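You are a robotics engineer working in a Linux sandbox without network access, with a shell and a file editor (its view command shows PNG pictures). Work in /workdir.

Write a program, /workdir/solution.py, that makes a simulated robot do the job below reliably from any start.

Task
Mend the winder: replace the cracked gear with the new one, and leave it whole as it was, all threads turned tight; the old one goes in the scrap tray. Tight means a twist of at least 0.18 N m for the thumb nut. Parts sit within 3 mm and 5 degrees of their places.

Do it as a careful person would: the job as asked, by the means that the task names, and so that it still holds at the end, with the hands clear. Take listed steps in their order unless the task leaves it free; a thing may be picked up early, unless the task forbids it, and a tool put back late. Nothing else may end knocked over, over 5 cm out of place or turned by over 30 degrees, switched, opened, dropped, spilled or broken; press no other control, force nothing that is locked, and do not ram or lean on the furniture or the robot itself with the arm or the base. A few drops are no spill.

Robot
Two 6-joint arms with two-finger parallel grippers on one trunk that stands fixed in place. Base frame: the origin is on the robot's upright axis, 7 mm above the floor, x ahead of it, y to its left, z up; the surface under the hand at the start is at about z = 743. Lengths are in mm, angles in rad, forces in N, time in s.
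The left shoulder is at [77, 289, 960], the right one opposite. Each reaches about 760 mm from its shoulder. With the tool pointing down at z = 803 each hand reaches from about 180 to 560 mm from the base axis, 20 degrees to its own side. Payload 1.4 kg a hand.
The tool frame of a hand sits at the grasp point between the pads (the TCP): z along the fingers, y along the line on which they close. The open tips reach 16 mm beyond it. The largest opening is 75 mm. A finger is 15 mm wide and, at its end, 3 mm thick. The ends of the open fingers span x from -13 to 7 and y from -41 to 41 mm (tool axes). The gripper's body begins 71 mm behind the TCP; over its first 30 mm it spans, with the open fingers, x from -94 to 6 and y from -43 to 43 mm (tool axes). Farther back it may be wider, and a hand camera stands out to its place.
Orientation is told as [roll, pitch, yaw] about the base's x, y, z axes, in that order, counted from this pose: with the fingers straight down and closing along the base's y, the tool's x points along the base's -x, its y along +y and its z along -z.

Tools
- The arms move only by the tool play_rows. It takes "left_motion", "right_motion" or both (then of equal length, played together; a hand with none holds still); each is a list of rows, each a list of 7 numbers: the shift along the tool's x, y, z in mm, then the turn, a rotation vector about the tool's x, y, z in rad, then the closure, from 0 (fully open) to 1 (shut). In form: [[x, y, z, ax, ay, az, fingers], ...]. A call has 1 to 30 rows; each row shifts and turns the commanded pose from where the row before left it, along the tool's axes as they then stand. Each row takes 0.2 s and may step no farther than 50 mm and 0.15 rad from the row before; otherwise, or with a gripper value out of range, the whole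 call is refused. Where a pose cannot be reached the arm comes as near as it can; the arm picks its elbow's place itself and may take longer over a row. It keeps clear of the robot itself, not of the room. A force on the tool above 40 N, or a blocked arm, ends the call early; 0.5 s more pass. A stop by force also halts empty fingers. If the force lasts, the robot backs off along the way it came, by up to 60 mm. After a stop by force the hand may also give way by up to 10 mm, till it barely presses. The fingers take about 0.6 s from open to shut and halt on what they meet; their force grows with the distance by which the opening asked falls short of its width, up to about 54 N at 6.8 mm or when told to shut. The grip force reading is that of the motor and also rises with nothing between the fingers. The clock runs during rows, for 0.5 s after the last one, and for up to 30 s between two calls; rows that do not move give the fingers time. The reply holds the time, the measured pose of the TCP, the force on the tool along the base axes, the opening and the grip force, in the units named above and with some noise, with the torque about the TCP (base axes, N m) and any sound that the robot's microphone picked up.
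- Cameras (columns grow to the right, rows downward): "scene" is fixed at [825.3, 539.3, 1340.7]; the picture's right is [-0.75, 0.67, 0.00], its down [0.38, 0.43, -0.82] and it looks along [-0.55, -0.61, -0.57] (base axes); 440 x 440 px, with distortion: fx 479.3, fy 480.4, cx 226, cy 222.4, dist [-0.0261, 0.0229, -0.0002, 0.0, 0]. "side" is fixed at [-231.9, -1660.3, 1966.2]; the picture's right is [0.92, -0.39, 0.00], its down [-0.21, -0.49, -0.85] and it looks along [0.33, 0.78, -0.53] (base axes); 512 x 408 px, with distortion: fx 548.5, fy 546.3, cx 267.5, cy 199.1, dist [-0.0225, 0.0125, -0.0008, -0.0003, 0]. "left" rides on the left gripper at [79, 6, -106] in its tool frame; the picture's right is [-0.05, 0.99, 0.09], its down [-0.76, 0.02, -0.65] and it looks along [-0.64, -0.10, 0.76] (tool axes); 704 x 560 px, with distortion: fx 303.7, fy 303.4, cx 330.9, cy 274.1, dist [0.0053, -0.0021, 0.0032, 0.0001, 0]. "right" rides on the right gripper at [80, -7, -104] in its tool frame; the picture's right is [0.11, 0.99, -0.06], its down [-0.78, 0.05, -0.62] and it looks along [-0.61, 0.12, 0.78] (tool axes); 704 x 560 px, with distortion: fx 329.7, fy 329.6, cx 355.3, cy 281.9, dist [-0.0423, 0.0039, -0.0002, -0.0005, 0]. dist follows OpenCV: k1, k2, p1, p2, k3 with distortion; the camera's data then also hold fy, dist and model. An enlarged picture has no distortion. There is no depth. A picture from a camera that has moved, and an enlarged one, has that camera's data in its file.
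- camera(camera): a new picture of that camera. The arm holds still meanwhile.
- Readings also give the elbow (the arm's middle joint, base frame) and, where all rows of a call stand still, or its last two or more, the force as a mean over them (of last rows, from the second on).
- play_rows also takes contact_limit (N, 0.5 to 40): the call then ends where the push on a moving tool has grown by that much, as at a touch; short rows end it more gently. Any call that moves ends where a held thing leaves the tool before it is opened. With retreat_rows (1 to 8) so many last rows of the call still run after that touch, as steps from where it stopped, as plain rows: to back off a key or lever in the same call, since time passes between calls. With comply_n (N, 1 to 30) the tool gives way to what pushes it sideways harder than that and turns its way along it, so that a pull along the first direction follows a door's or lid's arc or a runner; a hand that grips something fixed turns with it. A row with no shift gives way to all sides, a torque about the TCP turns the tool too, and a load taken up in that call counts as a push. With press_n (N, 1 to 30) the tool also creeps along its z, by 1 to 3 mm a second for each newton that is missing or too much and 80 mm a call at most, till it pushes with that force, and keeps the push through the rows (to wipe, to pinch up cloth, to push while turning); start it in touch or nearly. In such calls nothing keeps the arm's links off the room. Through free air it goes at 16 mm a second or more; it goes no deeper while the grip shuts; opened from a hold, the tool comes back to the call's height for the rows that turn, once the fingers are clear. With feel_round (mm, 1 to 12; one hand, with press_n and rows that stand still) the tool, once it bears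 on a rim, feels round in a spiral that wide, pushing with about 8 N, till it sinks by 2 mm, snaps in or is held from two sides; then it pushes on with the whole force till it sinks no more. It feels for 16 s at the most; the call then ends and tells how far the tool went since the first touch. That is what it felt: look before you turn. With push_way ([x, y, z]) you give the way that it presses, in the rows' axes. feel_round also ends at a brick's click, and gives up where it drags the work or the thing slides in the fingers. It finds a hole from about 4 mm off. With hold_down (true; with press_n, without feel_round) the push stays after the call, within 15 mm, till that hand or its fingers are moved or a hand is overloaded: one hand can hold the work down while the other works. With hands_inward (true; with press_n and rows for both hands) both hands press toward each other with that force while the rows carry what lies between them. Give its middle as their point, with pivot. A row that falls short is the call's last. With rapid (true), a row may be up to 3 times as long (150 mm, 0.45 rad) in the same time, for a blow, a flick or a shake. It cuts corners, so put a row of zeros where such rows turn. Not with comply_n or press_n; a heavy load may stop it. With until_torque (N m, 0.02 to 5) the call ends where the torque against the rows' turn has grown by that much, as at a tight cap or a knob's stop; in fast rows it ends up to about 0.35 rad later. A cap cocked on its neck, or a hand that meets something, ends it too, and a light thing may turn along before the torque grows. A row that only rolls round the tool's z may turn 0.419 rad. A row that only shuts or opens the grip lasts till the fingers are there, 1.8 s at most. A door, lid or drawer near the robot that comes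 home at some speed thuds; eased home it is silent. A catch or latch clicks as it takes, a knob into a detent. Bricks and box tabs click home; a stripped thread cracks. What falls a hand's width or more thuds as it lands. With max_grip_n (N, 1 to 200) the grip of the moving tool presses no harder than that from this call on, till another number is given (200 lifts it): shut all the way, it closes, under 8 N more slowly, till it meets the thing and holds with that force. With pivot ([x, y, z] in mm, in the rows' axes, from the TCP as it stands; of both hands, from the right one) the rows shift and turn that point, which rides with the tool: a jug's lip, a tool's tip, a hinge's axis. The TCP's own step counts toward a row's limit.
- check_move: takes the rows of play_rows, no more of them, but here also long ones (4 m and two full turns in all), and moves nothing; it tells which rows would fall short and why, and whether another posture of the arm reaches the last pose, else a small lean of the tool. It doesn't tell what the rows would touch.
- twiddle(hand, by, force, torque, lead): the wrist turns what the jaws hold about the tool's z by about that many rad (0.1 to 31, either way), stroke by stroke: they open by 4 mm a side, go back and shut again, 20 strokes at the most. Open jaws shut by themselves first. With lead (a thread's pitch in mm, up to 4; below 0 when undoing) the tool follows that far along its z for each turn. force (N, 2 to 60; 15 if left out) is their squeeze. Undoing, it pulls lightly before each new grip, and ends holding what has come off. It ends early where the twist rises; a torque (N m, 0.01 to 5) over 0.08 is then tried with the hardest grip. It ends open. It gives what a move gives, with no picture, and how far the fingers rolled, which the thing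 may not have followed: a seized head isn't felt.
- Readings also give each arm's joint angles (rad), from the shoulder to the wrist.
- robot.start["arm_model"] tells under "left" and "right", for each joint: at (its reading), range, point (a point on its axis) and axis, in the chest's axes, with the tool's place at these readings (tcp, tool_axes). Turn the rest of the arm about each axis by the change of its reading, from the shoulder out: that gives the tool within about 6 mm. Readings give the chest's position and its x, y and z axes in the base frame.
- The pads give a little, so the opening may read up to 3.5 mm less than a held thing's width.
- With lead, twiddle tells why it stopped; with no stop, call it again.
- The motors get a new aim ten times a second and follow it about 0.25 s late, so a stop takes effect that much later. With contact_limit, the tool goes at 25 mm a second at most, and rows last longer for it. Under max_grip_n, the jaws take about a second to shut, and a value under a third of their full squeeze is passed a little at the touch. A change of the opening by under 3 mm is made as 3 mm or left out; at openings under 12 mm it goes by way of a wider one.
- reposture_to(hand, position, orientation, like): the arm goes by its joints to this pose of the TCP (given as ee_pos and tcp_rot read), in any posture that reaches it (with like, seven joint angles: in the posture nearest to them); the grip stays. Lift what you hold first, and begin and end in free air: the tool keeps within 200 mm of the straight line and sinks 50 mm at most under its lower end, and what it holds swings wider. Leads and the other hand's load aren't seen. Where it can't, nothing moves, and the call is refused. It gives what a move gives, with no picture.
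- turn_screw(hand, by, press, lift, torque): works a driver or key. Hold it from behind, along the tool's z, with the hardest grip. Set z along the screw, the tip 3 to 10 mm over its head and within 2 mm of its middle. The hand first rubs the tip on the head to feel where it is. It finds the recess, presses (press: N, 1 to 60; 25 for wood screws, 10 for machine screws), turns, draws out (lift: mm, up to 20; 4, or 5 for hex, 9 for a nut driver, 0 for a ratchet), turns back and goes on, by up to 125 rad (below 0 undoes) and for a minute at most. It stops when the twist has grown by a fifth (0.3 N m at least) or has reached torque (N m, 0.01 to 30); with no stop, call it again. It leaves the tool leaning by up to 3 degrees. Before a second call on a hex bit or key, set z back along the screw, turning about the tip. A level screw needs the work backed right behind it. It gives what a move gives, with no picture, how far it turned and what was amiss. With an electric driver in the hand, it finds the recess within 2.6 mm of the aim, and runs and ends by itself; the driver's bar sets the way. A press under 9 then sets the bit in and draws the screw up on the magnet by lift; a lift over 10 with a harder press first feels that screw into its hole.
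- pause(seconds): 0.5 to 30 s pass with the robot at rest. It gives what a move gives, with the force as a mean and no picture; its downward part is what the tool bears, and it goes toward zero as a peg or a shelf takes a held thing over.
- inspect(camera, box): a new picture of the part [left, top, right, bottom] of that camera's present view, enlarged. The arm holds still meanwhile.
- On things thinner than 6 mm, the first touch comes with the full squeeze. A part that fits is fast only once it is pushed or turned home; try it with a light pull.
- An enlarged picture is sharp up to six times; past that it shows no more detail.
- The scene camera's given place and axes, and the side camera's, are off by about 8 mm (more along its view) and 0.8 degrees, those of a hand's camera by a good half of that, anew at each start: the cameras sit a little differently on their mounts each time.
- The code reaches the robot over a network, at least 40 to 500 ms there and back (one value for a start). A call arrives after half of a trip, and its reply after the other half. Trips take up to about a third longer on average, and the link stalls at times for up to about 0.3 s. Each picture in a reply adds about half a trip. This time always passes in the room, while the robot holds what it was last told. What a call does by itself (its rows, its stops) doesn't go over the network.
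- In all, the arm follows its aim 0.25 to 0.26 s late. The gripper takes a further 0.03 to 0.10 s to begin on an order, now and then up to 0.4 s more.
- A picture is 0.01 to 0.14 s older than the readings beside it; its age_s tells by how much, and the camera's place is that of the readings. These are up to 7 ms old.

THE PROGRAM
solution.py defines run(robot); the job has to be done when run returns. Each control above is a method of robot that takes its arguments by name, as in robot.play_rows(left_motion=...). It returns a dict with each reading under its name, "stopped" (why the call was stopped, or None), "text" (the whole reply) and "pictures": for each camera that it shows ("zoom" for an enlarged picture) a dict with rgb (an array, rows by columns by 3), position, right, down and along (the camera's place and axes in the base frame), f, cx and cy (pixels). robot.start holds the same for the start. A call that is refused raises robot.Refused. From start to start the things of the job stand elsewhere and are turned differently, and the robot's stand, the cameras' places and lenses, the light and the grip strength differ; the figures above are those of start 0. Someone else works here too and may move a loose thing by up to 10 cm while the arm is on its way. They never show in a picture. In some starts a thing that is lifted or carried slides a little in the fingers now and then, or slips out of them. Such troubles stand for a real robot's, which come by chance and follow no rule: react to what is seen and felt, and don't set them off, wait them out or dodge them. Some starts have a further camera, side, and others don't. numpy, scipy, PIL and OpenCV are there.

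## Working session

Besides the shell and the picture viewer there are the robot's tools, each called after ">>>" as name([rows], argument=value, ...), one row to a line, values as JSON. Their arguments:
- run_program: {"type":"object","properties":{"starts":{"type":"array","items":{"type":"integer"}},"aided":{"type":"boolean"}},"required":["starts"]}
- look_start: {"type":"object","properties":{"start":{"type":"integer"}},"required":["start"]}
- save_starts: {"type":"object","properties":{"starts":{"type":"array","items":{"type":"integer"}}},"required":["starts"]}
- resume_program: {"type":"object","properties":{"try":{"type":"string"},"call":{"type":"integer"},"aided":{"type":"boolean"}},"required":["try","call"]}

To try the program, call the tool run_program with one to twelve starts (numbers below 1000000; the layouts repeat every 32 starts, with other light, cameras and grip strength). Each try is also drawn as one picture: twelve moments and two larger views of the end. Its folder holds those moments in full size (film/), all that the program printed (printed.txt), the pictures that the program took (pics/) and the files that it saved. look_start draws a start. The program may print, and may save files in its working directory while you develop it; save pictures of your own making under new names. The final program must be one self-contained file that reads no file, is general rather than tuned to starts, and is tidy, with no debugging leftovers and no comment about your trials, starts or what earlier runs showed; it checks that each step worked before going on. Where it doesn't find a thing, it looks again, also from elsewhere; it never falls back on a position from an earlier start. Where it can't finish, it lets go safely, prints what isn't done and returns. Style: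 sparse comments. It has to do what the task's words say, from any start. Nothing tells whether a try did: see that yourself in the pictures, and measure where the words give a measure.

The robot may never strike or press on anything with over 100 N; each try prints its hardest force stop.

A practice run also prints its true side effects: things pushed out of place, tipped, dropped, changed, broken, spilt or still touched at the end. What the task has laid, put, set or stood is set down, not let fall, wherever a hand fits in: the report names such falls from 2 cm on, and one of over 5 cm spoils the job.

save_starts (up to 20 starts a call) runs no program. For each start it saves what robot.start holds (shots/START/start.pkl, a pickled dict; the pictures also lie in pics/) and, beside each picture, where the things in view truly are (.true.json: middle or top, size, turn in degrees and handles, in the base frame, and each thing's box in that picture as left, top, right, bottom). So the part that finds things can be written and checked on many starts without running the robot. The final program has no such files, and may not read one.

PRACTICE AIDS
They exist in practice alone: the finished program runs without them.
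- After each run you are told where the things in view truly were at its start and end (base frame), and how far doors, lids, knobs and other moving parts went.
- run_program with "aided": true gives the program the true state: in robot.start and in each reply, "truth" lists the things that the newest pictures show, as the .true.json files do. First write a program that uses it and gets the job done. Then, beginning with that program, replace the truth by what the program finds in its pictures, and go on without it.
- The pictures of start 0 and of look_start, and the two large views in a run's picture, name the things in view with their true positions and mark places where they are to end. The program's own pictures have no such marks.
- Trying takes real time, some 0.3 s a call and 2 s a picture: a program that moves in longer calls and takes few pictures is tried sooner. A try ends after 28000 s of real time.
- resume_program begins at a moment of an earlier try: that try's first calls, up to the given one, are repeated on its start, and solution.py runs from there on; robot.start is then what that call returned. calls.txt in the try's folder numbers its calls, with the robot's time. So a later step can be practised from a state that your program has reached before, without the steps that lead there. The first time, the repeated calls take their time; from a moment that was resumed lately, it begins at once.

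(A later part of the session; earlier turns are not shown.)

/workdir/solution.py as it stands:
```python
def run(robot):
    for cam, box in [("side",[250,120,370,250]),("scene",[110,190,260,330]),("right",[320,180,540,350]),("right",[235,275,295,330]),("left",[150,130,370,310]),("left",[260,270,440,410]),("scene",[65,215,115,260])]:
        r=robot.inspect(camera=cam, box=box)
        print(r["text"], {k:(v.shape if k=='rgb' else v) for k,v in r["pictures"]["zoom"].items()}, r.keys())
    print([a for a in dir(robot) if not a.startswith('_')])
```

```bash
cd /workdir; ls -R runs/002_start0; cat runs/002_start0/calls.txt; cat > mont.py <<'E'
import sys,cv2,numpy as np
def mont(files,out,cols=2,w=704):
    ims=[]
    for f in files:
        im=cv2.imread(f) if isinstance(f,str) else f
        im=cv2.resize(im,(w,int(im.shape[0]*w/im.shape[1])),interpolation=cv2.INTER_AREA if im.shape[1]>w else cv2.INTER_CUBIC)
        if isinstance(f,str): cv2.putText(im,f.split('/')[-1][:-4],(4,14),0,0.5,(0,255,255),1)
        ims.append(im)
    h=max(i.shape[0] for i in ims)
    rows=(len(ims)+cols-1)//cols
    M=np.zeros((rows*h,cols*w,3),np.uint8)
    for k,i in enumerate(ims): M[k//cols*h:k//cols*h+i.shape[0],k%cols*w:(k%cols+1)*w]=i
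    cv2.imwrite(out,M)
if __name__=='__main__':
    mont(sys.argv[4:],sys.argv[1],int(sys.argv[2]),int(sys.argv[3]))
E
python3 mont.py /tmp/m.png 3 600 runs/002_start0/pics/*zoom*.png
```

```text
runs/002_start0:
calls.txt
film
film.png
pics
printed.txt
solution.py

runs/002_start0/film:
00_0s.png
01_0s.png
02_0s.png
03_0s.png
04_0s.png
05_0s.png
06_2s.png
07_2s.png
08_2s.png
09_2s.png
10_2s.png
11_2s.png

runs/002_start0/pics:
000_left.json
000_left.png
000_right.json
000_right.png
000_scene.json
000_scene.png
000_side.json
000_side.png
001_zoom.json
001_zoom.png
002_zoom.json
002_zoom.png
003_zoom.json
003_zoom.png
004_zoom.json
004_zoom.png
005_zoom.json
005_zoom.png
006_zoom.json
006_zoom.png
007_zoom.json
007_zoom.png
1 0.1 s inspect
2 0.4 s inspect
3 0.6 s inspect
4 0.8 s inspect
5 1.1 s inspect
6 1.3 s inspect
7 1.6 s inspect
```

View /tmp/m.png

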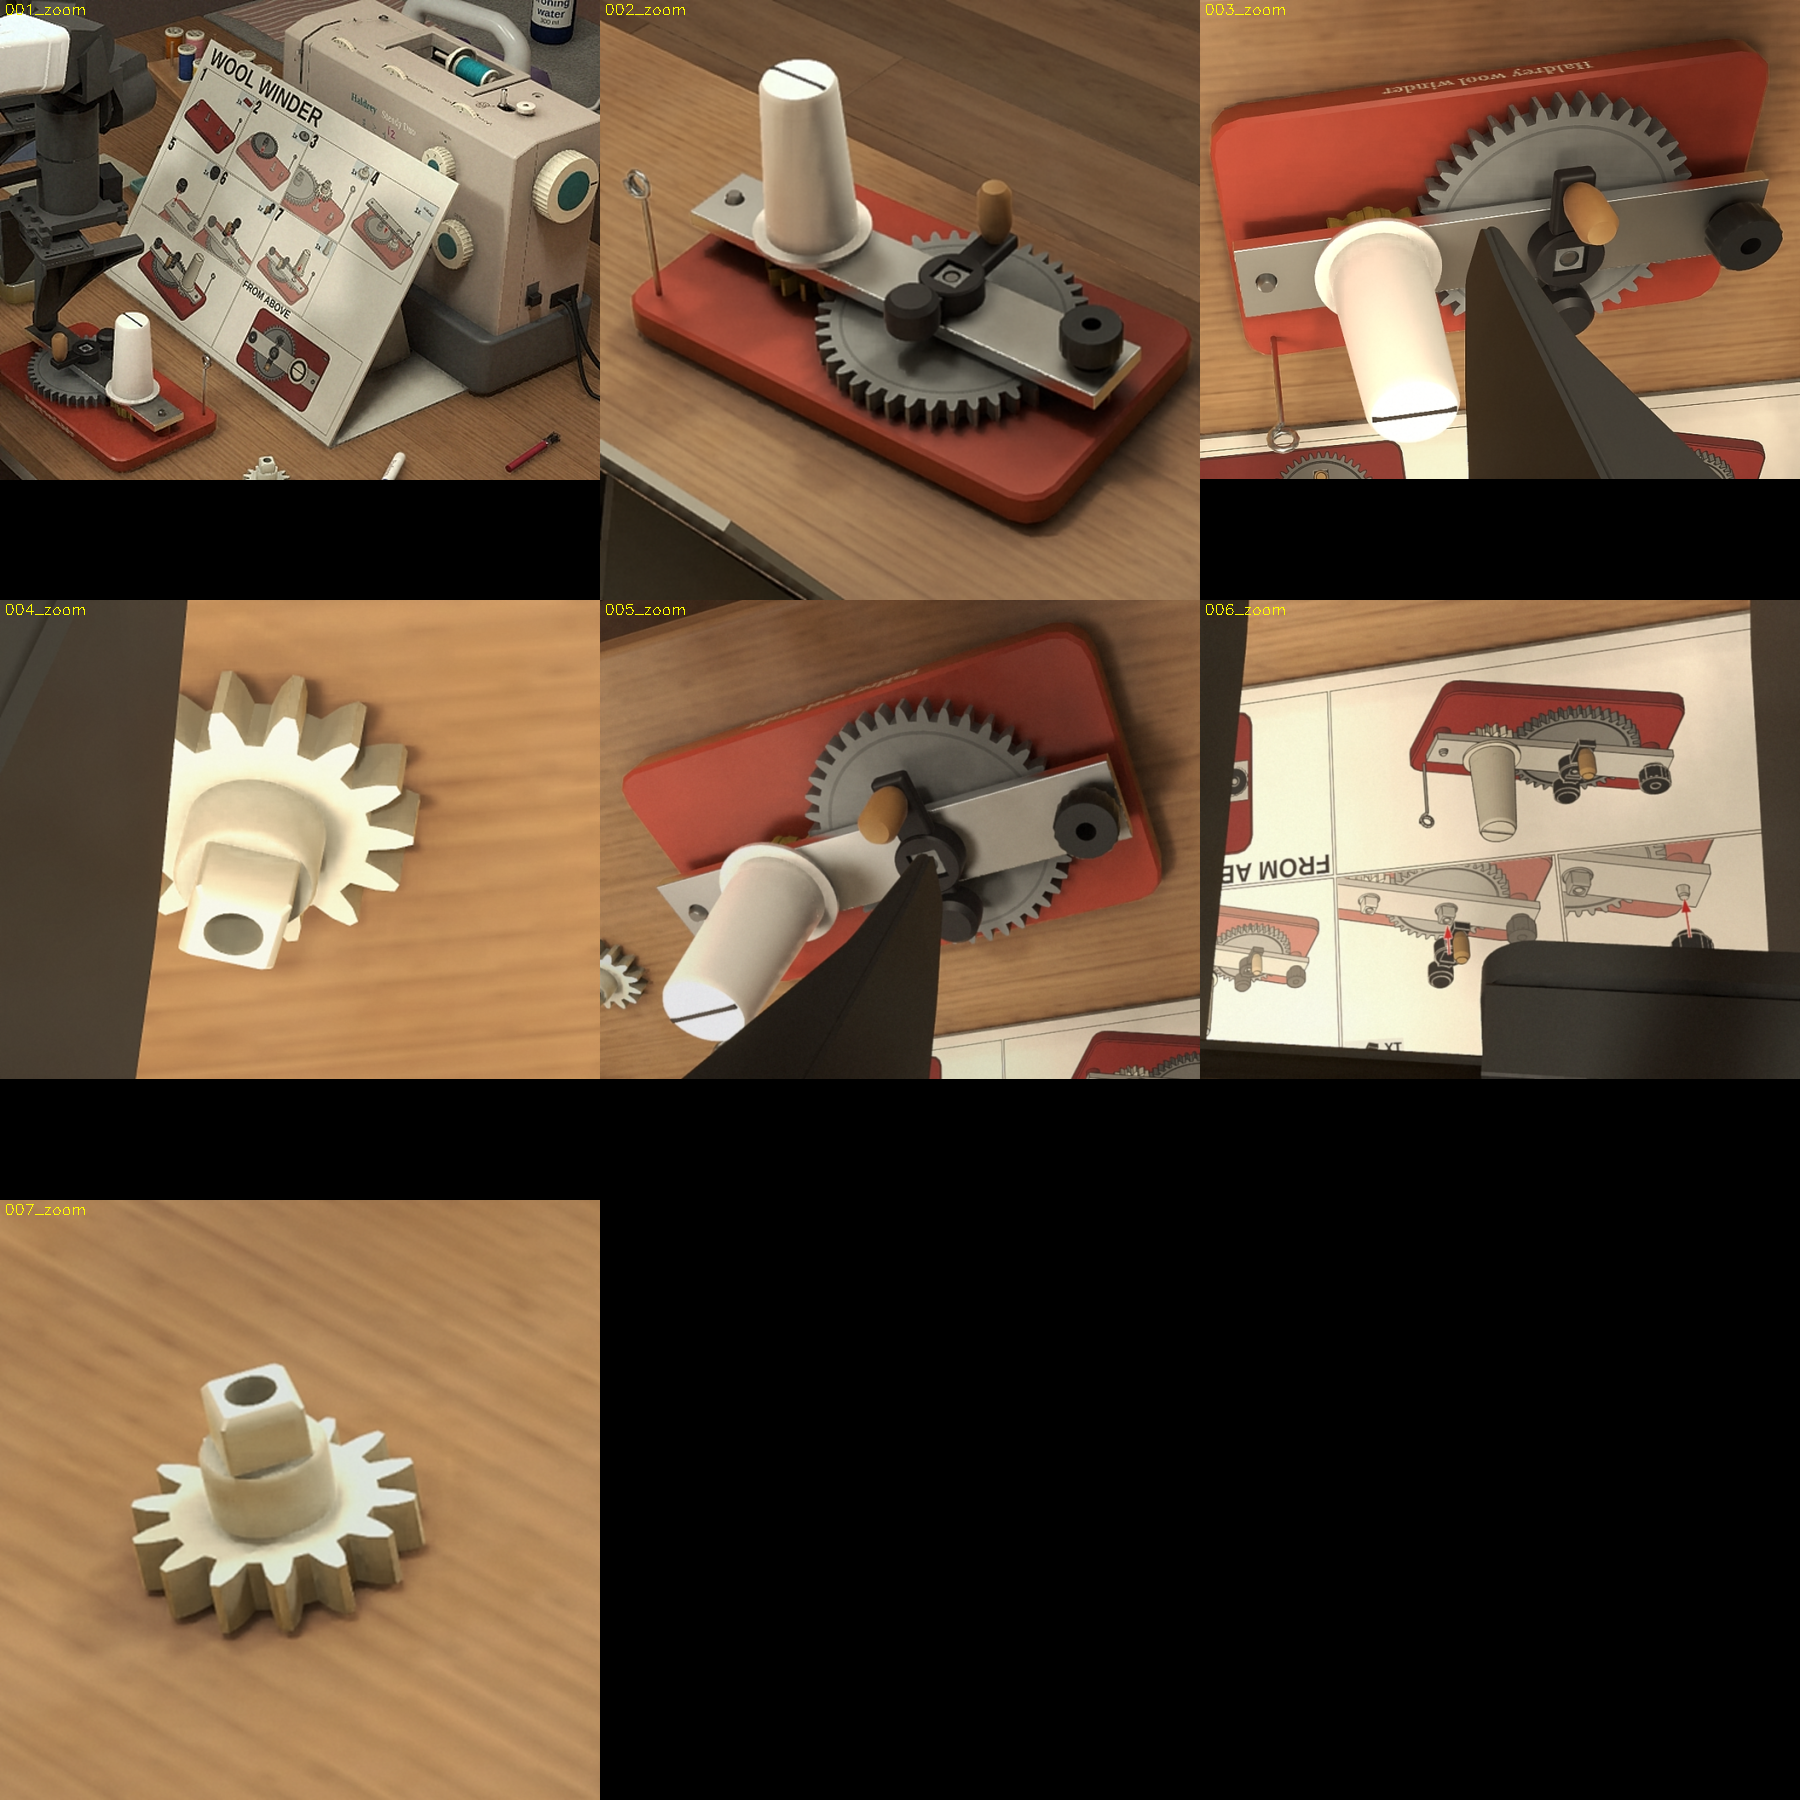

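```bash
cd /workdir; cat > truth.py <<'E'
import json,glob,numpy as np
def truth(s):
    T={}
    for f in glob.glob(f'/workdir/shots/{s}/pics/*.true.json'):
        for t in json.load(open(f))['things']:
            if 'centre' in t: T[t['name']]=t
    return T
E
python3 -c "
from truth import *
import os
for s in range(16):
    T=truth(s); b=T['wool winder base']; a=np.radians(b['yaw']); R=np.array([[np.cos(a),-np.sin(a)],[np.sin(a),np.cos(a)]])
    loc=lambda n:(np.round((np.array(T[n]['centre'][:2])-b['centre'][:2])@R).astype(int).tolist(), round(T[n].get('yaw',0)-b['yaw'])) if n in T else None
    d=lambda n,y:int(np.hypot(T[n]['centre'][0]-60,T[n]['centre'][1]-y))
    print(s,b['centre'][:2],b['yaw'],b['foot_top_z'][0],'S' if os.path.exists(f'shots/{s}/pics/000_side.png') else '-','new',loc('new gear'),'tray',loc('scrap tray'),'leaf',loc('leaflet'),'crank',loc('crank')[1],'pen',loc('felt pen'),'| R: new',d('new gear',-300),'cone',d('winding cone',-300),'crank',d('crank',-300),'nut',d('thumb nut',-300),'tray',d('scrap tray',-300),'L: cone',d('winding cone',300),'crank',d('crank',300),'nut',d('thumb nut',300),'tray',d('scrap tray',300))
"; python3 mont.py /tmp/m.png 4 440 $(for s in $(seq 0 15); do echo shots/$s/pics/000_scene.png; done)
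```

```text
0 [425.0, -14.0] -75.0 743.0 S new ([222, 39], -29) tray ([-270, 90], -10) leaf ([11, 239], -4) crank 0 pen ([303, 123], 29) | R: new 467 cone 444 crank 474 nut 512 tray 686 L: cone 527 crank 459 nut 401 tray 383
1 [452.0, -223.0] -68.0 747.0 S new ([165, 36], -16) tray ([-339, -20], 11) leaf ([-75, 203], 13) crank 0 pen None | R: new 491 cone 413 crank 394 nut 392 tray 456 L: cone 707 crank 627 nut 555 tray 327
2 [426.0, -4.0] -84.0 753.0 S new ([212, 23], 10) tray ([-278, 69], -6) leaf ([55, 225], -6) crank 0 pen ([390, 129], 91) | R: new 420 cone 443 crank 485 nut 533 tray 707 L: cone 516 crank 456 nut 409 tray 406
3 [509.0, -54.0] -72.0 759.0 S new ([265, 23], -22) tray ([-262, 70], 19) leaf None crank 0 pen None | R: new 553 cone 504 crank 518 nut 540 tray 675 L: cone 618 crank 549 nut 490 tray 442
4 [446.0, -27.0] -45.0 752.0 S new ([294, 47], -1) tray ([-227, 43], 4) leaf ([68, 216], -1) crank 0 pen None | R: new 634 cone 484 crank 468 nut 466 tray 529 L: cone 560 crank 478 nut 404 tray 289
5 [505.0, -28.0] -104.0 749.0 S new ([236, 70], 31) tray ([-330, -60], 29) leaf ([-25, 213], 10) crank 0 pen None | R: new 456 cone 483 crank 540 nut 598 tray 765 L: cone 575 crank 542 nut 522 tray 467
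6 [471.0, 57.0] -42.0 747.0 S new ([210, -26], 7) tray ([-219, 18], 8) leaf ([59, 204], 0) crank 0 pen None | R: new 584 cone 554 crank 541 nut 541 tray 578 L: cone 531 crank 451 nut 377 tray 272
7 [440.0, -82.0] -39.0 747.0 S new ([239, 12], -55) tray ([-274, 83], -1) leaf ([96, 212], -11) crank 0 pen None | R: new 578 cone 460 crank 428 nut 411 tray 504 L: cone 593 crank 512 nut 438 tray 262
8 [461.0, 3.0] -99.0 752.0 S new ([268, 36], 30) tray ([-275, 6], 33) leaf ([22, 232], 10) crank 0 pen ([338, 201], 67) | R: new 396 cone 465 crank 522 nut 579 tray 729 L: cone 526 crank 486 nut 459 tray 450
9 [465.0, 7.0] -97.0 750.0 S new ([255, 52], 42) tray ([-227, 36], 12) leaf ([56, 222], 6) crank 0 pen None | R: new 428 cone 471 crank 527 nut 583 tray 705 L: cone 529 crank 487 nut 459 tray 473
10 [389.0, -90.0] -70.0 748.0 S new ([249, 83], -1) tray ([-251, -23], 17) leaf ([9, 217], 14) crank 0 pen None | R: new 492 cone 382 crank 396 nut 423 tray 491 L: cone 561 crank 484 nut 415 tray 274
11 [442.0, 30.0] -88.0 748.0 S new ([258, 92], -10) tray ([-259, 80], -12) leaf None crank 0 pen None | R: new 488 cone 472 crank 521 nut 574 tray 745 L: cone 502 crank 451 nut 413 tray 453
12 [366.0, 5.0] -46.0 742.0 S new ([251, 104], 10) tray ([-214, 51], 5) leaf ([30, 249], 0) crank 0 pen None | R: new 588 cone 434 crank 432 nut 445 tray 531 L: cone 479 crank 398 nut 323 tray 220
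13 [383.0, -115.0] -73.0 744.0 S new ([222, 62], 12) tray ([-252, -36], 5) leaf ([-34, 218], 15) crank 0 pen None | R: new 447 cone 364 crank 378 nut 405 tray 468 L: cone 577 crank 499 nut 431 tray 282
14 [427.0, -61.0] -92.0 749.0 S new ([202, 74], 33) tray ([-287, 4], 6) leaf ([-28, 234], 7) crank 0 pen None | R: new 435 cone 409 crank 454 nut 503 tray 649 L: cone 554 crank 496 nut 451 tray 388
15 [426.0, -92.0] -79.0 759.0 S new ([188, 82], -22) tray ([-300, 149], 2) leaf ([-2, 237], -4) crank 0 pen ([313, 137], 127) | R: new 483 cone 406 crank 429 nut 463 tray 699 L: cone 583 crank 513 nut 452 tray 460
```

View /tmp/m.png

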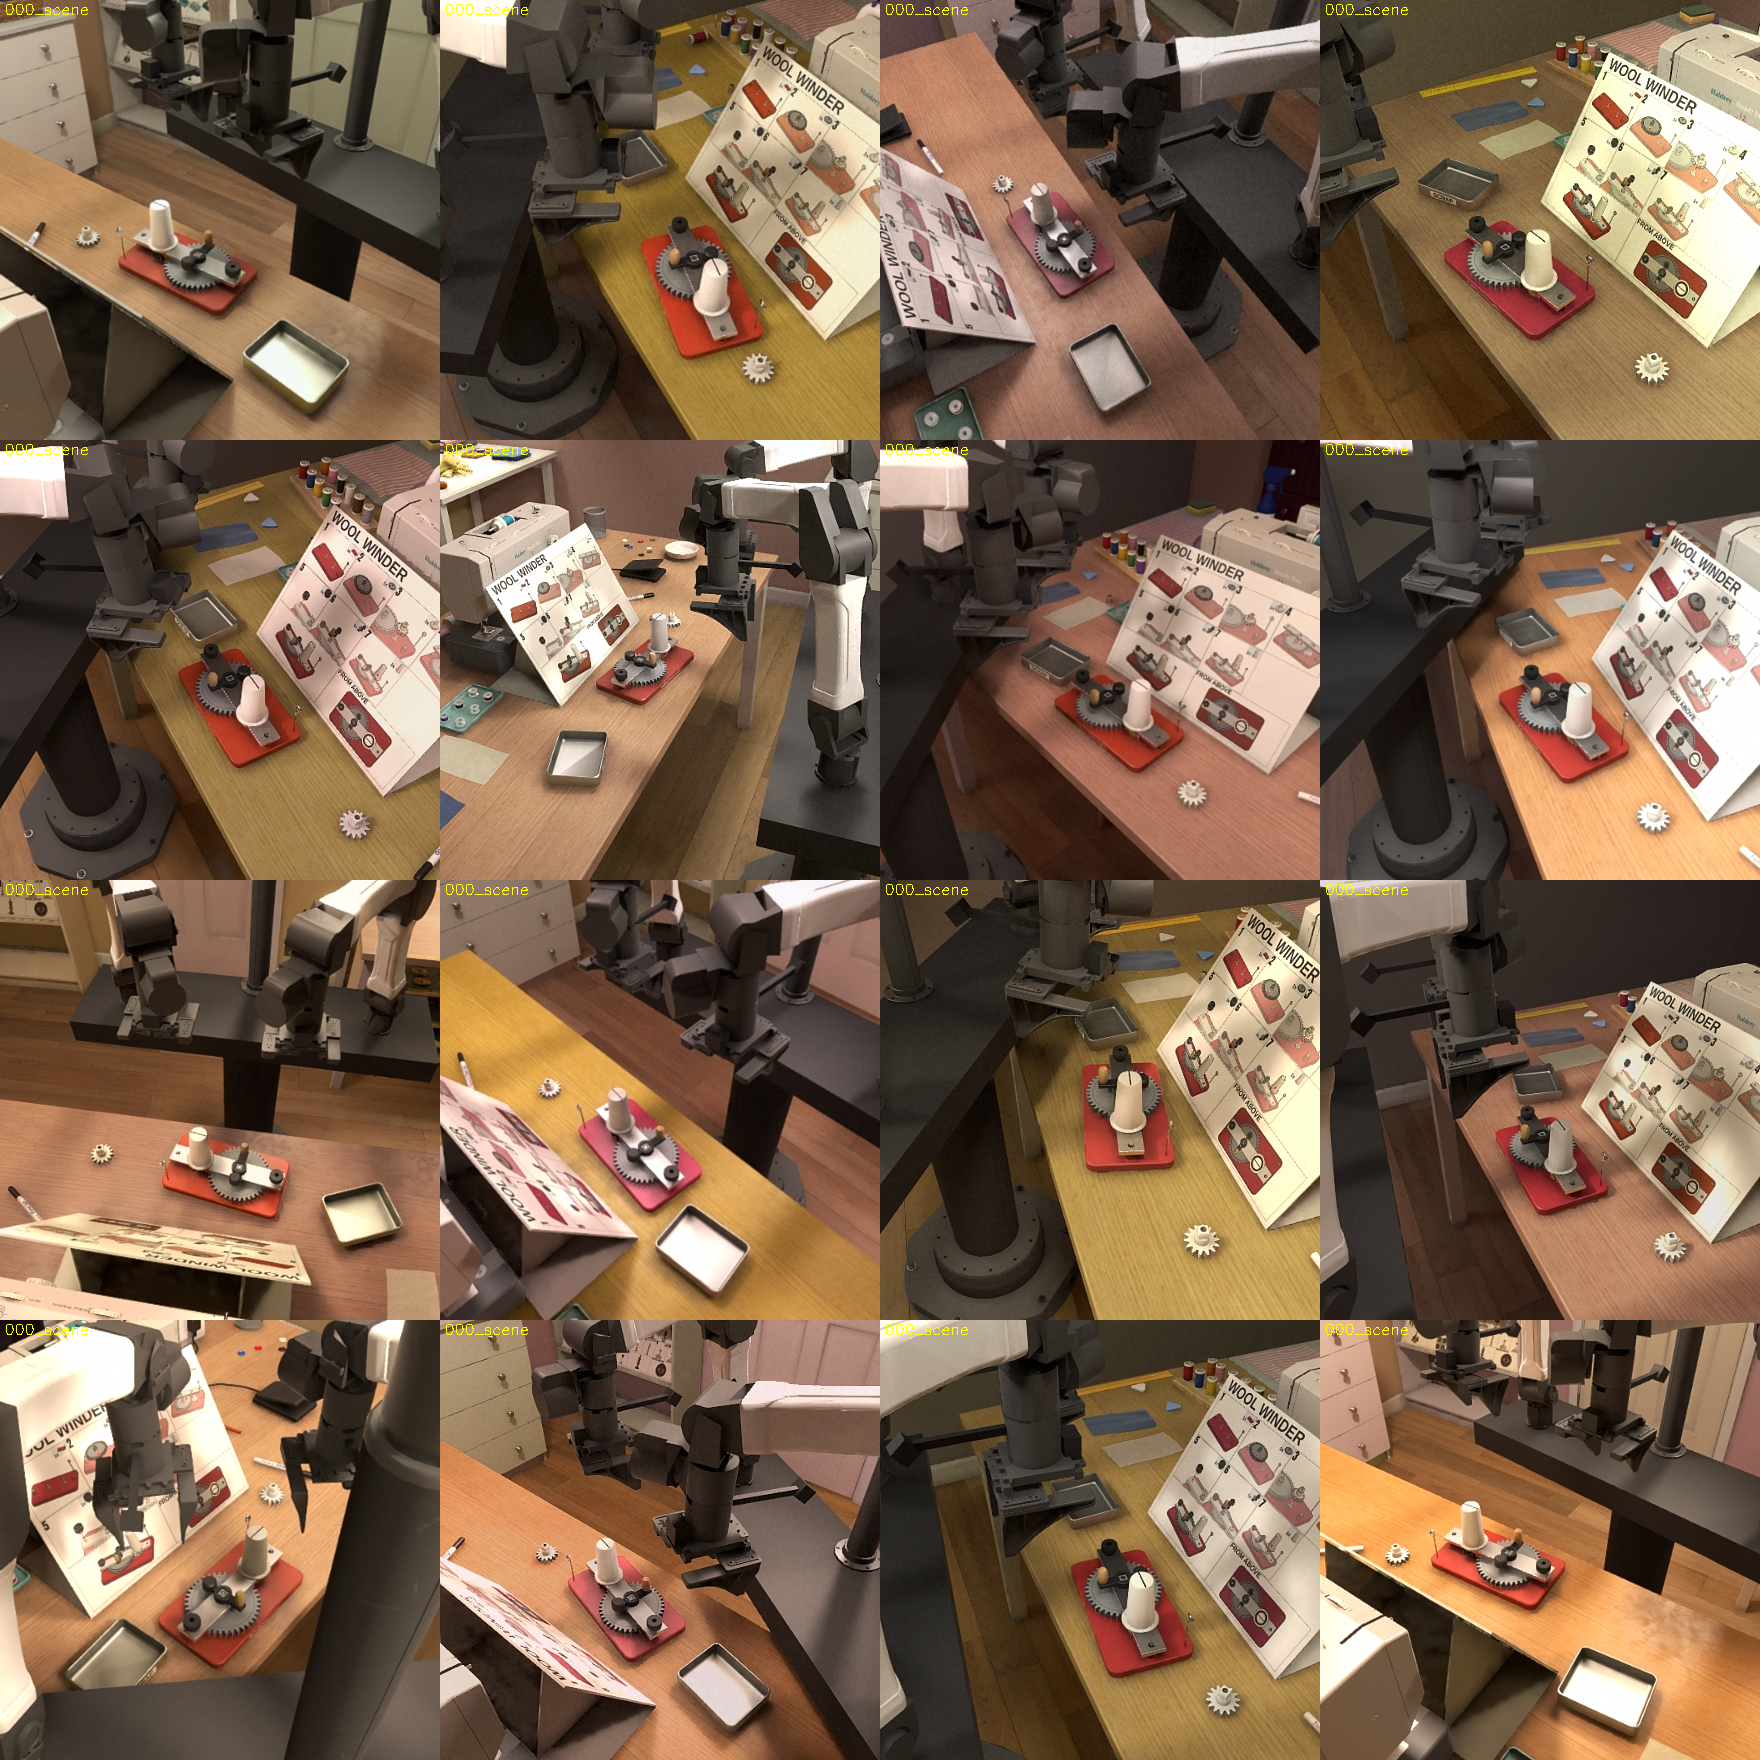

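```bash
mkdir -p /workdir/src /workdir/exp; cd /workdir; cat > src/geo.py <<'E'
import numpy as np
import cv2
from scipy.spatial.transform import Rotation

DOWN = np.diag([-1.0, 1.0, -1.0])


def rot(v):
    return cv2.Rodrigues(np.asarray(v, float))[0]


def rotvec(R):
    return Rotation.from_matrix(R[:3, :3]).as_rotvec()


def pose(R=None, p=(0, 0, 0)):
    T = np.eye(4)
    if R is not None:
        T[:3, :3] = R
    T[:3, 3] = p
    return T


def at(x=0.0, y=0.0, z=0.0, yaw=0.0):
    return pose(rot([0, 0, yaw]), (x, y, z))


def inv(T):
    return pose(T[:3, :3].T, -T[:3, :3].T @ T[:3, 3])


def apply(T, P):
    return np.asarray(P, float) @ T[:3, :3].T + T[:3, 3]


def yaw_of(T):
    return np.arctan2(T[1, 0] - T[0, 1], T[0, 0] + T[1, 1])


def read_pose(reply, side):
    R = Rotation.from_euler("xyz", reply[side + "_tcp_rot"]).as_matrix() @ DOWN
    return pose(R, reply[side + "_ee_pos"])


def tool(p, yaw=0.0, lean=0.0, roll=0.0):
    """Tool pose at p; a positive lean points the fingers forward, away from the camera's side."""
    return pose(rot([0, 0, yaw]) @ rot([roll, 0, 0]) @ rot([0, -lean, 0]) @ DOWN, p)
E
cat > exp/e1.py <<'E'
np.set_printoptions(precision=2, suppress=True, linewidth=200)
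def rows_to(A,B,g,step=25,ang=0.1):
    n=max(1,int(np.ceil(max(np.linalg.norm(B[:3,3]-A[:3,3])/step,np.linalg.norm(rotvec(inv(A)@B))/ang))))
    out=[];P=A;w=rotvec(inv(A)@B)
    for i in range(1,n+1):
        Q=pose(A[:3,:3]@rot(w*i/n),A[:3,3]+(B[:3,3]-A[:3,3])*i/n)
        D=inv(P)@Q; out.append([*map(float,D[:3,3]),*map(float,rotvec(D)),g]);P=Q
    return out
def run(robot):
    s='right'
    C=read_pose(robot.start,s)
    def go(B,g=0,tag='',**k):
        nonlocal C
        r=robot.play_rows(**{s+'_motion':rows_to(C,B,g)},**k); C=B
        M=read_pose(r,s)
        print(tag,'t',r['t'],'cmd',B[:3,3],'err',M[:3,3]-B[:3,3],np.degrees(rotvec(M@inv(B))),'F',r[s+'_ft_force'],r[s+'_ft_torque'],'w',r[s+'_width'],r[s+'_finger_force'],r['stopped'],list(r['pictures']))
        return r
    r=go(C,tag='still'); print(r['text']); print(r.keys())
    go(C,tag='still')
    go(tool([400,-150,930],0.2,0.2),tag='big')
    go(C,tag='still');go(C,tag='still')
    for ax in range(3):
        for d in [1,1,1,1,1,1,-1,-1,-1,-1,-1,-1]:
            B=C.copy();B[ax,3]+=d; go(B,tag=f'ax{ax} {d}')
    for g in [0.2,0.4,0.6,0.8,0.9,1.0,0.0]:
        go(C,g,tag=f'g{g}')
    r=go(tool([480,-20,930],0.2,0.1),tag='leaf')
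    robot.camera(camera='right')
    print(robot.check_move(right_motion=[[-200,0,0,0,0,0,0]])['text'])
    r=robot.pause(seconds=0.5); print(r['text'])
E
cat src/geo.py exp/e1.py > solution.py
```

```text
(no output)
```

>>> run_program(starts=[0], aided=true)

```text
start 0: the program ran to its end; ended at 48 s after 52 calls; force stops 0; side effects: none; picture: runs/003_start0/film.png
truly, at the start (base frame, mm): wool winder base middle [425.0, -14.0, 788.0], turned -75.0 degrees; large gear middle [418.0, 13.0, 779.0], turned -75.0 degrees; new gear middle [520.0, -218.0, 759.0], turned -104.0 degrees; gear bridge middle [425.0, -14.0, 780.0], turned -75.0 degrees; crank middle [418.0, 12.0, 805.0], turned -75.0 degrees; winding cone middle [439.0, -67.0, 829.0], turned -75.0 degrees; thumb nut middle [399.0, 85.0, 794.0], turned -75.0 degrees; cracked gear middle [442.0, -66.0, 779.0], turned -75.0 degrees; scrap tray top [442.0, 270.0, 747.0], turned -85.0 degrees; scrap tray middle [442.0, 270.0, 757.0], turned -85.0 degrees; leaflet middle [659.0, 37.0, 876.0], turned -79.0 degrees; pen cap middle [578.0, -317.0, 750.0], turned -46.0 degrees; felt pen middle [622.0, -275.0, 749.0], turned -46.0 degrees; thread take-up lever middle [749.0, 173.0, 1015.0], slid to 0.0 (shut 0.0, open 34.0)
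truly, at the end (base frame, mm): wool winder base middle [425.0, -14.0, 788.0], turned -75.0 degrees; large gear middle [418.0, 13.0, 779.0], turned -75.0 degrees; new gear middle [520.0, -218.0, 759.0], turned -104.0 degrees; gear bridge middle [425.0, -14.0, 780.0], turned -75.0 degrees; crank middle [418.0, 12.0, 805.0], turned -75.0 degrees; winding cone middle [439.0, -67.0, 829.0], turned -75.0 degrees; thumb nut middle [399.0, 85.0, 794.0], turned -75.0 degrees; cracked gear middle [442.0, -66.0, 779.0], turned -75.0 degrees; scrap tray top [442.0, 270.0, 747.0], turned -85.0 degrees; leaflet middle [659.0, 37.0, 876.0], turned -79.0 degrees; scrap tray middle [442.0, 270.0, 757.0], turned -85.0 degrees; stitch length dial middle [786.0, -66.0, 977.0], turned to 100.0 degrees (shut 0.0, open 200.0); felt pen middle [622.0, -275.0, 749.0], turned -46.0 degrees; stitch selector dial middle [792.0, -96.0, 897.0], turned to 60.0 degrees (shut 0.0, open 180.0); pen cap middle [578.0, -317.0, 750.0], turned -46.0 degrees; stitch width dial middle [813.0, -63.0, 1013.0], turned to 0.0 degrees (shut 0.0, open 88.0)
truly, parts that move: thread take-up lever slides from 0 (shut) to 34 (open) mm: 0 at the start, 0 to 0 on the way, 0 at the end; stitch selector dial turns from 0 (shut) to 180 (open) degrees: 60 at the start, 60 to 60 on the way, 60 at the end; stitch length dial turns from 0 (shut) to 200 (open) degrees: 100 at the start, 100 to 100 on the way, 100 at the end; stitch width dial turns from 0 (shut) to 88 (open) degrees: 0 at the start, 0 to 0 on the way, 0 at the end
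 2.5 -0.2] [ 0.77  0.74 -0.05] F [-1.3, -1.0, -0.6] [0.06, 0.05, 0.0] w 74.9 0.1 None []
ax2 -1 t 35.0 cmd [ 400. -150.  932.] err [-3.2  2.4  0.7] [ 0.77  0.74 -0.17] F [-0.6, -0.4, -1.3] [0.07, 0.05, 0.01] w 74.9 0.2 None []
ax2 -1 t 35.9 cmd [ 400. -150.  931.] err [-3.2  2.5  1.7] [ 0.77  0.74 -0.17] F [-1.6, -0.8, -0.2] [0.08, 0.06, -0.02] w 74.9 0.1 None []
ax2 -1 t 36.8 cmd [ 400. -150.  930.] err [-3.2  2.4  2.7] [ 0.77  0.74 -0.17] F [0.9, 0.9, -0.5] [0.06, 0.07, -0.04] w 74.9 0.1 None []
g0.2 t 37.8 cmd [ 400. -150.  930.] err [-3.2  2.6  2.7] [ 0.77  0.74 -0.05] F [2.0, 1.2, 2.1] [0.03, 0.08, 0.02] w 60.1 0.1 None []
g0.4 t 38.9 cmd [ 400. -150.  930.] err [-3.   2.5  2.7] [ 0.79  0.63 -0.17] F [1.5, 1.6, 1.7] [0.07, 0.12, -0.04] w 45.0 0.2 None []
g0.6 t 40.0 cmd [ 400. -150.  930.] err [-3.   2.6  2.7] [ 0.79  0.63 -0.17] F [1.3, 0.9, 0.8] [0.07, 0.11, -0.03] w 29.9 0.1 None []
g0.8 t 41.0 cmd [ 400. -150.  930.] err [-2.8  2.6  2.7] [ 0.79  0.63 -0.17] F [1.6, 0.4, 1.4] [0.06, 0.09, -0.01] w 15.1 0.0 None []
g0.9 t 42.1 cmd [ 400. -150.  930.] err [-2.9  2.7  2.7] [ 0.79  0.63 -0.17] F [1.1, 0.8, 1.5] [0.03, 0.11, 0.0] w 7.9 0.1 None []
g1.0 t 43.1 cmd [ 400. -150.  930.] err [-2.8  2.9  2.6] [ 0.92  0.54 -0.03] F [1.8, 0.6, 1.8] [0.03, 0.11, -0.03] w 0.0 42.2 None []
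g0.0 t 44.6 cmd [ 400. -150.  930.] err [-2.9  3.   2.6] [ 0.81  0.51 -0.05] F [-0.9, 0.3, 1.1] [0.08, 0.04, -0.01] w 74.9 0.0 None []
leaf t 46.5 cmd [480. -20. 930.] err [-12.9 -26.7   7.7] [ 2.13 -3.02  0.42] F [-9.2, -6.0, -2.6] [0.07, -0.05, 0.1] w 74.9 0.0 None []
right hand would fall short: row 1 (row 1: joint 4 at its end (1 is at the shoulder); short by 199.0 mm and 0.0 rad; no clear posture reaches the last pose from here)
t: 48.0
left_ee_pos: [313.9, 110.3, 989.6]
left_tcp_rot: [-0.019, -0.004, -0.016]
left_ft_force: [-0.4, 0.3, -0.2]
left_mean force: [-0.04, 0.23, 0.24]
left_ft_torque: [-0.01, -0.05, 0.01]
left_width: 74.9
left_finger_force: 0.0
left_joint angles: [0.564, 0.302, 0.0, 1.438, 1.389, 1.557, 0.546]
left_elbow: [143.0, 247.1, 1212.1]
right_ee_pos: [462.9, -49.1, 937.6]
right_tcp_rot: [0.021, -0.141, 0.202]
right_ft_force: [-8.4, -6.2, -3.0]
right_mean force: [-9.46, -6.16, -3.22]
right_ft_torque: [0.1, -0.03, 0.05]
right_width: 74.9
right_finger_force: 0.0
right_joint angles: [0.536, 1.005, 0.0, 0.48, 1.515, 1.599, 0.33]
right_elbow: [269.1, -176.0, 1101.1]
chest position: [0.1, 0.1, 959.9]
chest axes: [[1.0, 0.0, 0.0], [0.0, 1.0, 0.0], [0.0, 0.0, 1.0]]
```

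```bash
cd /workdir; d=$(ls -d runs/* | tail -1); cat $d/printed.txt | cut -c1-260; ls $d/pics | grep png | tr '\n' ' '
```

```text
still t 1.4 cmd [ 297.8 -148.6  987.7] err [0. 0. 0.] [0. 0. 0.] F [0.3, 0.2, 0.9] [-0.02, 0.02, -0.07] w 74.9 0.1 None []
t: 1.4
left_ee_pos: [313.9, 110.3, 989.6]
left_tcp_rot: [-0.019, -0.004, -0.016]
left_ft_force: [-0.5, 1.9, 0.0]
left_mean force: [0.06, 0.05, 0.07]
left_ft_torque: [0.0, 0.04, 0.0]
left_width: 74.9
left_finger_force: 0.0
left_joint angles: [0.564, 0.302, 0.0, 1.438, 1.389, 1.557, 0.546]
left_elbow: [143.0, 247.1, 1212.1]
right_ee_pos: [297.8, -148.6, 987.7]
right_tcp_rot: [0.008, -0.005, 0.014]
right_ft_force: [0.3, 0.2, 0.9]
right_mean force: [-0.25, 0.29, -0.09]
right_ft_torque: [-0.02, 0.02, -0.07]
right_width: 74.9
right_finger_force: 0.1
right_joint angles: [0.492, 0.176, 0.0, 1.602, 1.356, 1.566, 0.478]
right_elbow: [118.2, -268.9, 1220.1]
right joints allow a turn about the tool's z of: [1.571, -2.618]
chest position: [0.1, 0.1, 959.9]
chest axes: [[1.0, 0.0, 0.0], [0.0, 1.0, 0.0], [0.0, 0.0, 1.0]]
dict_keys(['stopped', 'text', 't', 'left_ee_pos', 'left_tcp_rot', 'left_ft_force', 'left_mean force', 'left_ft_torque', 'left_width', 'left_finger_force', 'left_joint angles', 'left_elbow', 'right_ee_pos', 'right_tcp_rot', 'right_ft_force', 'right_mean force',
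still t 2.2 cmd [ 297.8 -148.6  987.7] err [0. 0. 0.] [0. 0. 0.] F [0.4, -0.1, -0.1] [-0.05, 0.0, 0.02] w 74.9 0.0 None []
big t 3.9 cmd [ 400. -150.  930.] err [-14.3   0.6   1.2] [ 0.38  2.18 -0.83] F [-7.6, -2.1, -2.1] [0.04, 0.13, -0.06] w 74.9 0.1 None []
still t 4.8 cmd [ 400. -150.  930.] err [-11.4   1.2   1.5] [ 0.59  1.64 -0.17] F [-6.2, -1.8, -1.1] [0.05, 0.15, -0.03] w 74.9 0.1 None []
still t 5.6 cmd [ 400. -150.  930.] err [-11.4   1.2   1.5] [ 0.59  1.64 -0.17] F [-6.3, -2.3, -2.3] [0.05, 0.08, -0.04] w 74.9 0.1 None []
ax0 1 t 6.5 cmd [ 401. -150.  930.] err [-10.5   2.    3. ] [ 0.68  1.19 -0.17] F [-7.2, -3.3, -1.5] [0.04, 0.14, -0.02] w 74.9 0.1 None []
ax0 1 t 7.4 cmd [ 402. -150.  930.] err [-11.3   2.    2.6] [ 0.68  1.19 -0.11] F [-6.8, -2.2, -1.9] [0.08, 0.11, -0.06] w 74.9 0.0 None []
ax0 1 t 8.2 cmd [ 403. -150.  930.] err [-10.1   2.5   3. ] [ 0.82  1.04 -0.15] F [-8.2, -1.8, -2.7] [0.07, 0.11, -0.06] w 74.9 0.1 None []
ax0 1 t 9.1 cmd [ 404. -150.  930.] err [-10.6   2.8   2.6] [ 0.69  1.13 -0.11] F [-7.7, -3.1, -1.6] [0.05, 0.09, -0.02] w 74.9 0.0 None []
ax0 1 t 10.0 cmd [ 405. -150.  930.] err [-9.6  2.6  3.1] [ 0.85  0.93 -0.15] F [-7.9, -3.1, -3.2] [0.07, 0.08, -0.07] w 74.9 0.1 None []
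ax0 1 t 10.8 cmd [ 406. -150.  930.] err [-10.3   2.4   2.3] [ 0.71  1.02 -0.17] F [-7.3, -2.2, -2.9] [0.06, 0.11, -0.04] w 74.9 0.0 None []
ax0 -1 t 11.7 cmd [ 405. -150.  930.] err [-9.3  2.4  2.4] [ 0.71  1.02 -0.17] F [-7.2, -3.3, -1.3] [0.04, 0.09, -0.06] w 74.9 0.1 None []
ax0 -1 t 12.6 cmd [ 404. -150.  930.] err [-8.3  2.4  2.4] [ 0.71  1.02 -0.17] F [-4.8, -1.7, -1.6] [0.06, 0.15, -0.01] w 74.9 0.1 None []
ax0 -1 t 13.4 cmd [ 403. -150.  930.] err [-7.4  2.4  2.5] [ 0.71  1.02 -0.17] F [-3.5, -0.4, -0.4] [0.05, 0.1, -0.04] w 74.9 0.1 None []
ax0 -1 t 14.3 cmd [ 402. -150.  930.] err [-6.4  2.7  2.5] [ 0.74  0.91 -0.11] F [-2.4, -0.7, -0.1] [0.05, 0.13, 0.02] w 74.9 0.0 None []
ax0 -1 t 15.1 cmd [ 401. -150.  930.] err [-5.1  2.8  2.5] [ 0.85  0.93 -0.09] F [-1.4, -0.3, 0.4] [0.05, 0.11, -0.04] w 74.9 0.0 None []
ax0 -1 t 16.0 cmd [ 400. -150.  930.] err [-4.2  2.9  2.6] [ 0.85  0.93 -0.09] F [-0.6, 0.6, 1.4] [0.07, 0.1, -0.01] w 74.9 0.1 None []
ax1 1 t 16.9 cmd [ 400. -149.  930.] err [-4.2  1.9  2.6] [ 0.85  0.93 -0.09] F [0.7, 0.1, 0.9] [0.08, 0.1, -0.04] w 74.9 0.0 None []
ax1 1 t 17.7 cmd [ 400. -148.  930.] err [-4.4  1.5  2.4] [0.85 0.93 0.03] F [-0.7, 0.1, 0.3] [0.03, 0.08, -0.01] w 74.9 0.0 None []
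ax1 1 t 18.6 cmd [ 400. -147.  930.] err [-4.6  1.   2.3] [0.74 0.91 0.  ] F [-1.5, -0.9, 0.3] [0.05, 0.09, -0.01] w 74.9 0.0 None []
ax1 1 t 19.5 cmd [ 400. -146.  930.] err [-4.6  0.   2.3] [0.74 0.91 0.  ] F [-2.7, -1.1, -0.2] [0.08, 0.09, 0.0] w 74.9 0.2 None []
ax1 1 t 20.3 cmd [ 400. -145.  930.] err [-4.6 -0.9  2.5] [0.73 0.91 0.12] F [-3.0, -2.1, 0.2] [0.05, 0.08, 0.05] w 74.9 0.0 None []
ax1 1 t 21.2 cmd [ 400. -144.  930.] err [-4.7 -1.8  2.5] [0.75 0.85 0.12] F [-3.1, -1.9, -0.9] [0.07, 0.07, 0.05] w 74.9 0.1 None []
ax1 -1 t 22.1 cmd [ 400. -145.  930.] err [-4.6 -0.9  2.5] [0.75 0.85 0.12] F [-2.7, -1.3, 0.0] [0.03, 0.1, 0.03] w 74.9 0.1 None []
ax1 -1 t 22.9 cmd [ 400. -146.  930.] err [-4.6 -0.1  2.5] [0.75 0.85 0.12] F [-2.6, -0.9, 0.5] [0.05, 0.14, 0.07] w 74.9 0.1 None []
ax1 -1 t 23.8 cmd [ 400. -147.  930.] err [-4.5  0.8  2.5] [0.75 0.85 0.12] F [-0.2, 0.4, 0.4] [0.06, 0.13, 0.02] w 74.9 0.1 None []
ax1 -1 t 24.6 cmd [ 400. -148.  930.] err [-4.3  1.2  2.6] [0.75 0.85 0.  ] F [0.7, -0.2, 1.4] [0.07, 0.14, 0.0] w 74.9 0.1 None []
ax1 -1 t 25.5 cmd [ 400. -149.  930.] err [-3.9  1.7  2.6] [ 0.77  0.74 -0.05] F [0.6, 1.0, 0.6] [0.02, 0.12, -0.02] w 74.9 0.0 None []
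ax1 -1 t 26.4 cmd [ 400. -150.  930.] err [-3.2  2.4  2.7] [ 0.77  0.74 -0.17] F [2.6, 0.5, 1.9] [0.04, 0.14, 0.02] w 74.9 0.1 None []
ax2 1 t 27.2 cmd [ 400. -150.  931.] err [-3.2  2.4  1.7] [ 0.77  0.74 -0.17] F [0.3, 0.1, 1.1] [0.05, 0.08, -0.02] w 74.9 0.0 None []
ax2 1 t 28.1 cmd [ 400. -150.  932.] err [-3.2  2.4  0.7] [ 0.77  0.74 -0.17] F [-0.8, 0.8, 1.0] [0.07, 0.09, -0.04] w 74.9 0.2 None []
ax2 1 t 29.0 cmd [ 400. -150.  933.] err [-3.2  2.4 -0.3] [ 0.77  0.74 -0.17] F [-1.7, -1.0, 0.1] [0.05, 0.09, -0.05] w 74.9 0.1 None []
ax2 1 t 29.8 cmd [ 400. -150.  934.] err [-3.2  2.5 -1.3] [ 0.77  0.74 -0.17] F [-3.1, -0.9, 0.2] [0.09, 0.04, -0.01] w 74.9 0.1 None []
ax2 1 t 30.7 cmd [ 400. -150.  935.] err [-3.2  2.5 -2.2] [ 0.77  0.74 -0.05] F [-3.1, -2.1, -2.1] [0.1, 0.01, 0.01] w 74.9 0.1 None []
ax2 1 t 31.6 cmd [ 400. -150.  936.] err [-3.4  2.8 -3.2] [ 0.77  0.74 -0.05] F [-4.1, -1.4, -2.3] [0.14, -0.03, 0.01] w 74.9 0.1 None []
ax2 -1 t 32.4 cmd [ 400. -150.  935.] err [-3.2  2.5 -2.2] [ 0.77  0.74 -0.05] F [-2.7, -0.4, -1.4] [0.09, 0.05, -0.01] w 74.9 0.0 None []
ax2 -1 t 33.3 cmd [ 400. -150.  934.] err [-3.4  2.9 -1.2] [ 0.77  0.74 -0.05] F [-3.1, -1.9, -1.2] [0.09, 0.0, 0.01] w 74.9 0.0 None []
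ax2 -1 t 34.2 cmd [ 400. -150.  933.] err [-3.2  2.5 -0.2] [ 0.77  0.74 -0.05] F [-1.3, -1.0, -0.6] [0.06, 0.05, 0.0] w 74.9 0.1 None []
ax2 -1 t 35.0 cmd [ 400. -150.  932.] err [-3.2  2.4  0.7] [ 0.77  0.74 -0.17] F [-0.6, -0.4, -1.3] [0.07, 0.05, 0.01] w 74.9 0.2 None []
ax2 -1 t 35.9 cmd [ 400. -150.  931.] err [-3.2  2.5  1.7] [ 0.77  0.74 -0.17] F [-1.6, -0.8, -0.2] [0.08, 0.06, -0.02] w 74.9 0.1 None []
ax2 -1 t 36.8 cmd [ 400. -150.  930.] err [-3.2  2.4  2.7] [ 0.77  0.74 -0.17] F [0.9, 0.9, -0.5] [0.06, 0.07, -0.04] w 74.9 0.1 None []
g0.2 t 37.8 cmd [ 400. -150.  930.] err [-3.2  2.6  2.7] [ 0.77  0.74 -0.05] F [2.0, 1.2, 2.1] [0.03, 0.08, 0.02] w 60.1 0.1 None []
g0.4 t 38.9 cmd [ 400. -150.  930.] err [-3.   2.5  2.7] [ 0.79  0.63 -0.17] F [1.5, 1.6, 1.7] [0.07, 0.12, -0.04] w 45.0 0.2 None []
g0.6 t 40.0 cmd [ 400. -150.  930.] err [-3.   2.6  2.7] [ 0.79  0.63 -0.17] F [1.3, 0.9, 0.8] [0.07, 0.11, -0.03] w 29.9 0.1 None []
g0.8 t 41.0 cmd [ 400. -150.  930.] err [-2.8  2.6  2.7] [ 0.79  0.63 -0.17] F [1.6, 0.4, 1.4] [0.06, 0.09, -0.01] w 15.1 0.0 None []
g0.9 t 42.1 cmd [ 400. -150.  930.] err [-2.9  2.7  2.7] [ 0.79  0.63 -0.17] F [1.1, 0.8, 1.5] [0.03, 0.11, 0.0] w 7.9 0.1 None []
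g1.0 t 43.1 cmd [ 400. -150.  930.] err [-2.8  2.9  2.6] [ 0.92  0.54 -0.03] F [1.8, 0.6, 1.8] [0.03, 0.11, -0.03] w 0.0 42.2 None []
g0.0 t 44.6 cmd [ 400. -150.  930.] err [-2.9  3.   2.6] [ 0.81  0.51 -0.05] F [-0.9, 0.3, 1.1] [0.08, 0.04, -0.01] w 74.9 0.0 None []
leaf t 46.5 cmd [480. -20. 930.] err [-12.9 -26.7   7.7] [ 2.13 -3.02  0.42] F [-9.2, -6.0, -2.6] [0.07, -0.05, 0.1] w 74.9 0.0 None []
right hand would fall short: row 1 (row 1: joint 4 at its end (1 is at the shoulder); short by 199.0 mm and 0.0 rad; no clear posture reaches the last pose from here)
t: 48.0
left_ee_pos: [313.9, 110.3, 989.6]
left_tcp_rot: [-0.019, -0.004, -0.016]
left_ft_force: [-0.4, 0.3, -0.2]
left_mean force: [-0.04, 0.23, 0.24]
left_ft_torque: [-0.01, -0.05, 0.01]
left_width: 74.9
left_finger_force: 0.0
left_joint angles: [0.564, 0.302, 0.0, 1.438, 1.389, 1.557, 0.546]
left_elbow: [143.0, 247.1, 1212.1]
right_ee_pos: [462.9, -49.1, 937.6]
right_tcp_rot: [0.021, -0.141, 0.202]
right_ft_force: [-8.4, -6.2, -3.0]
right_mean force: [-9.46, -6.16, -3.22]
right_ft_torque: [0.1, -0.03, 0.05]
right_width: 74.9
right_finger_force: 0.0
right_joint angles: [0.536, 1.005, 0.0, 0.48, 1.515, 1.599, 0.33]
right_elbow: [269.1, -176.0, 1101.1]
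chest position: [0.1, 0.1, 959.9]
chest axes: [[1.0, 0.0, 0.0], [0.0, 1.0, 0.0], [0.0, 0.0, 1.0]]
000_left.png 000_right.png 000_scene.png 000_side.png 058_right.png 
```

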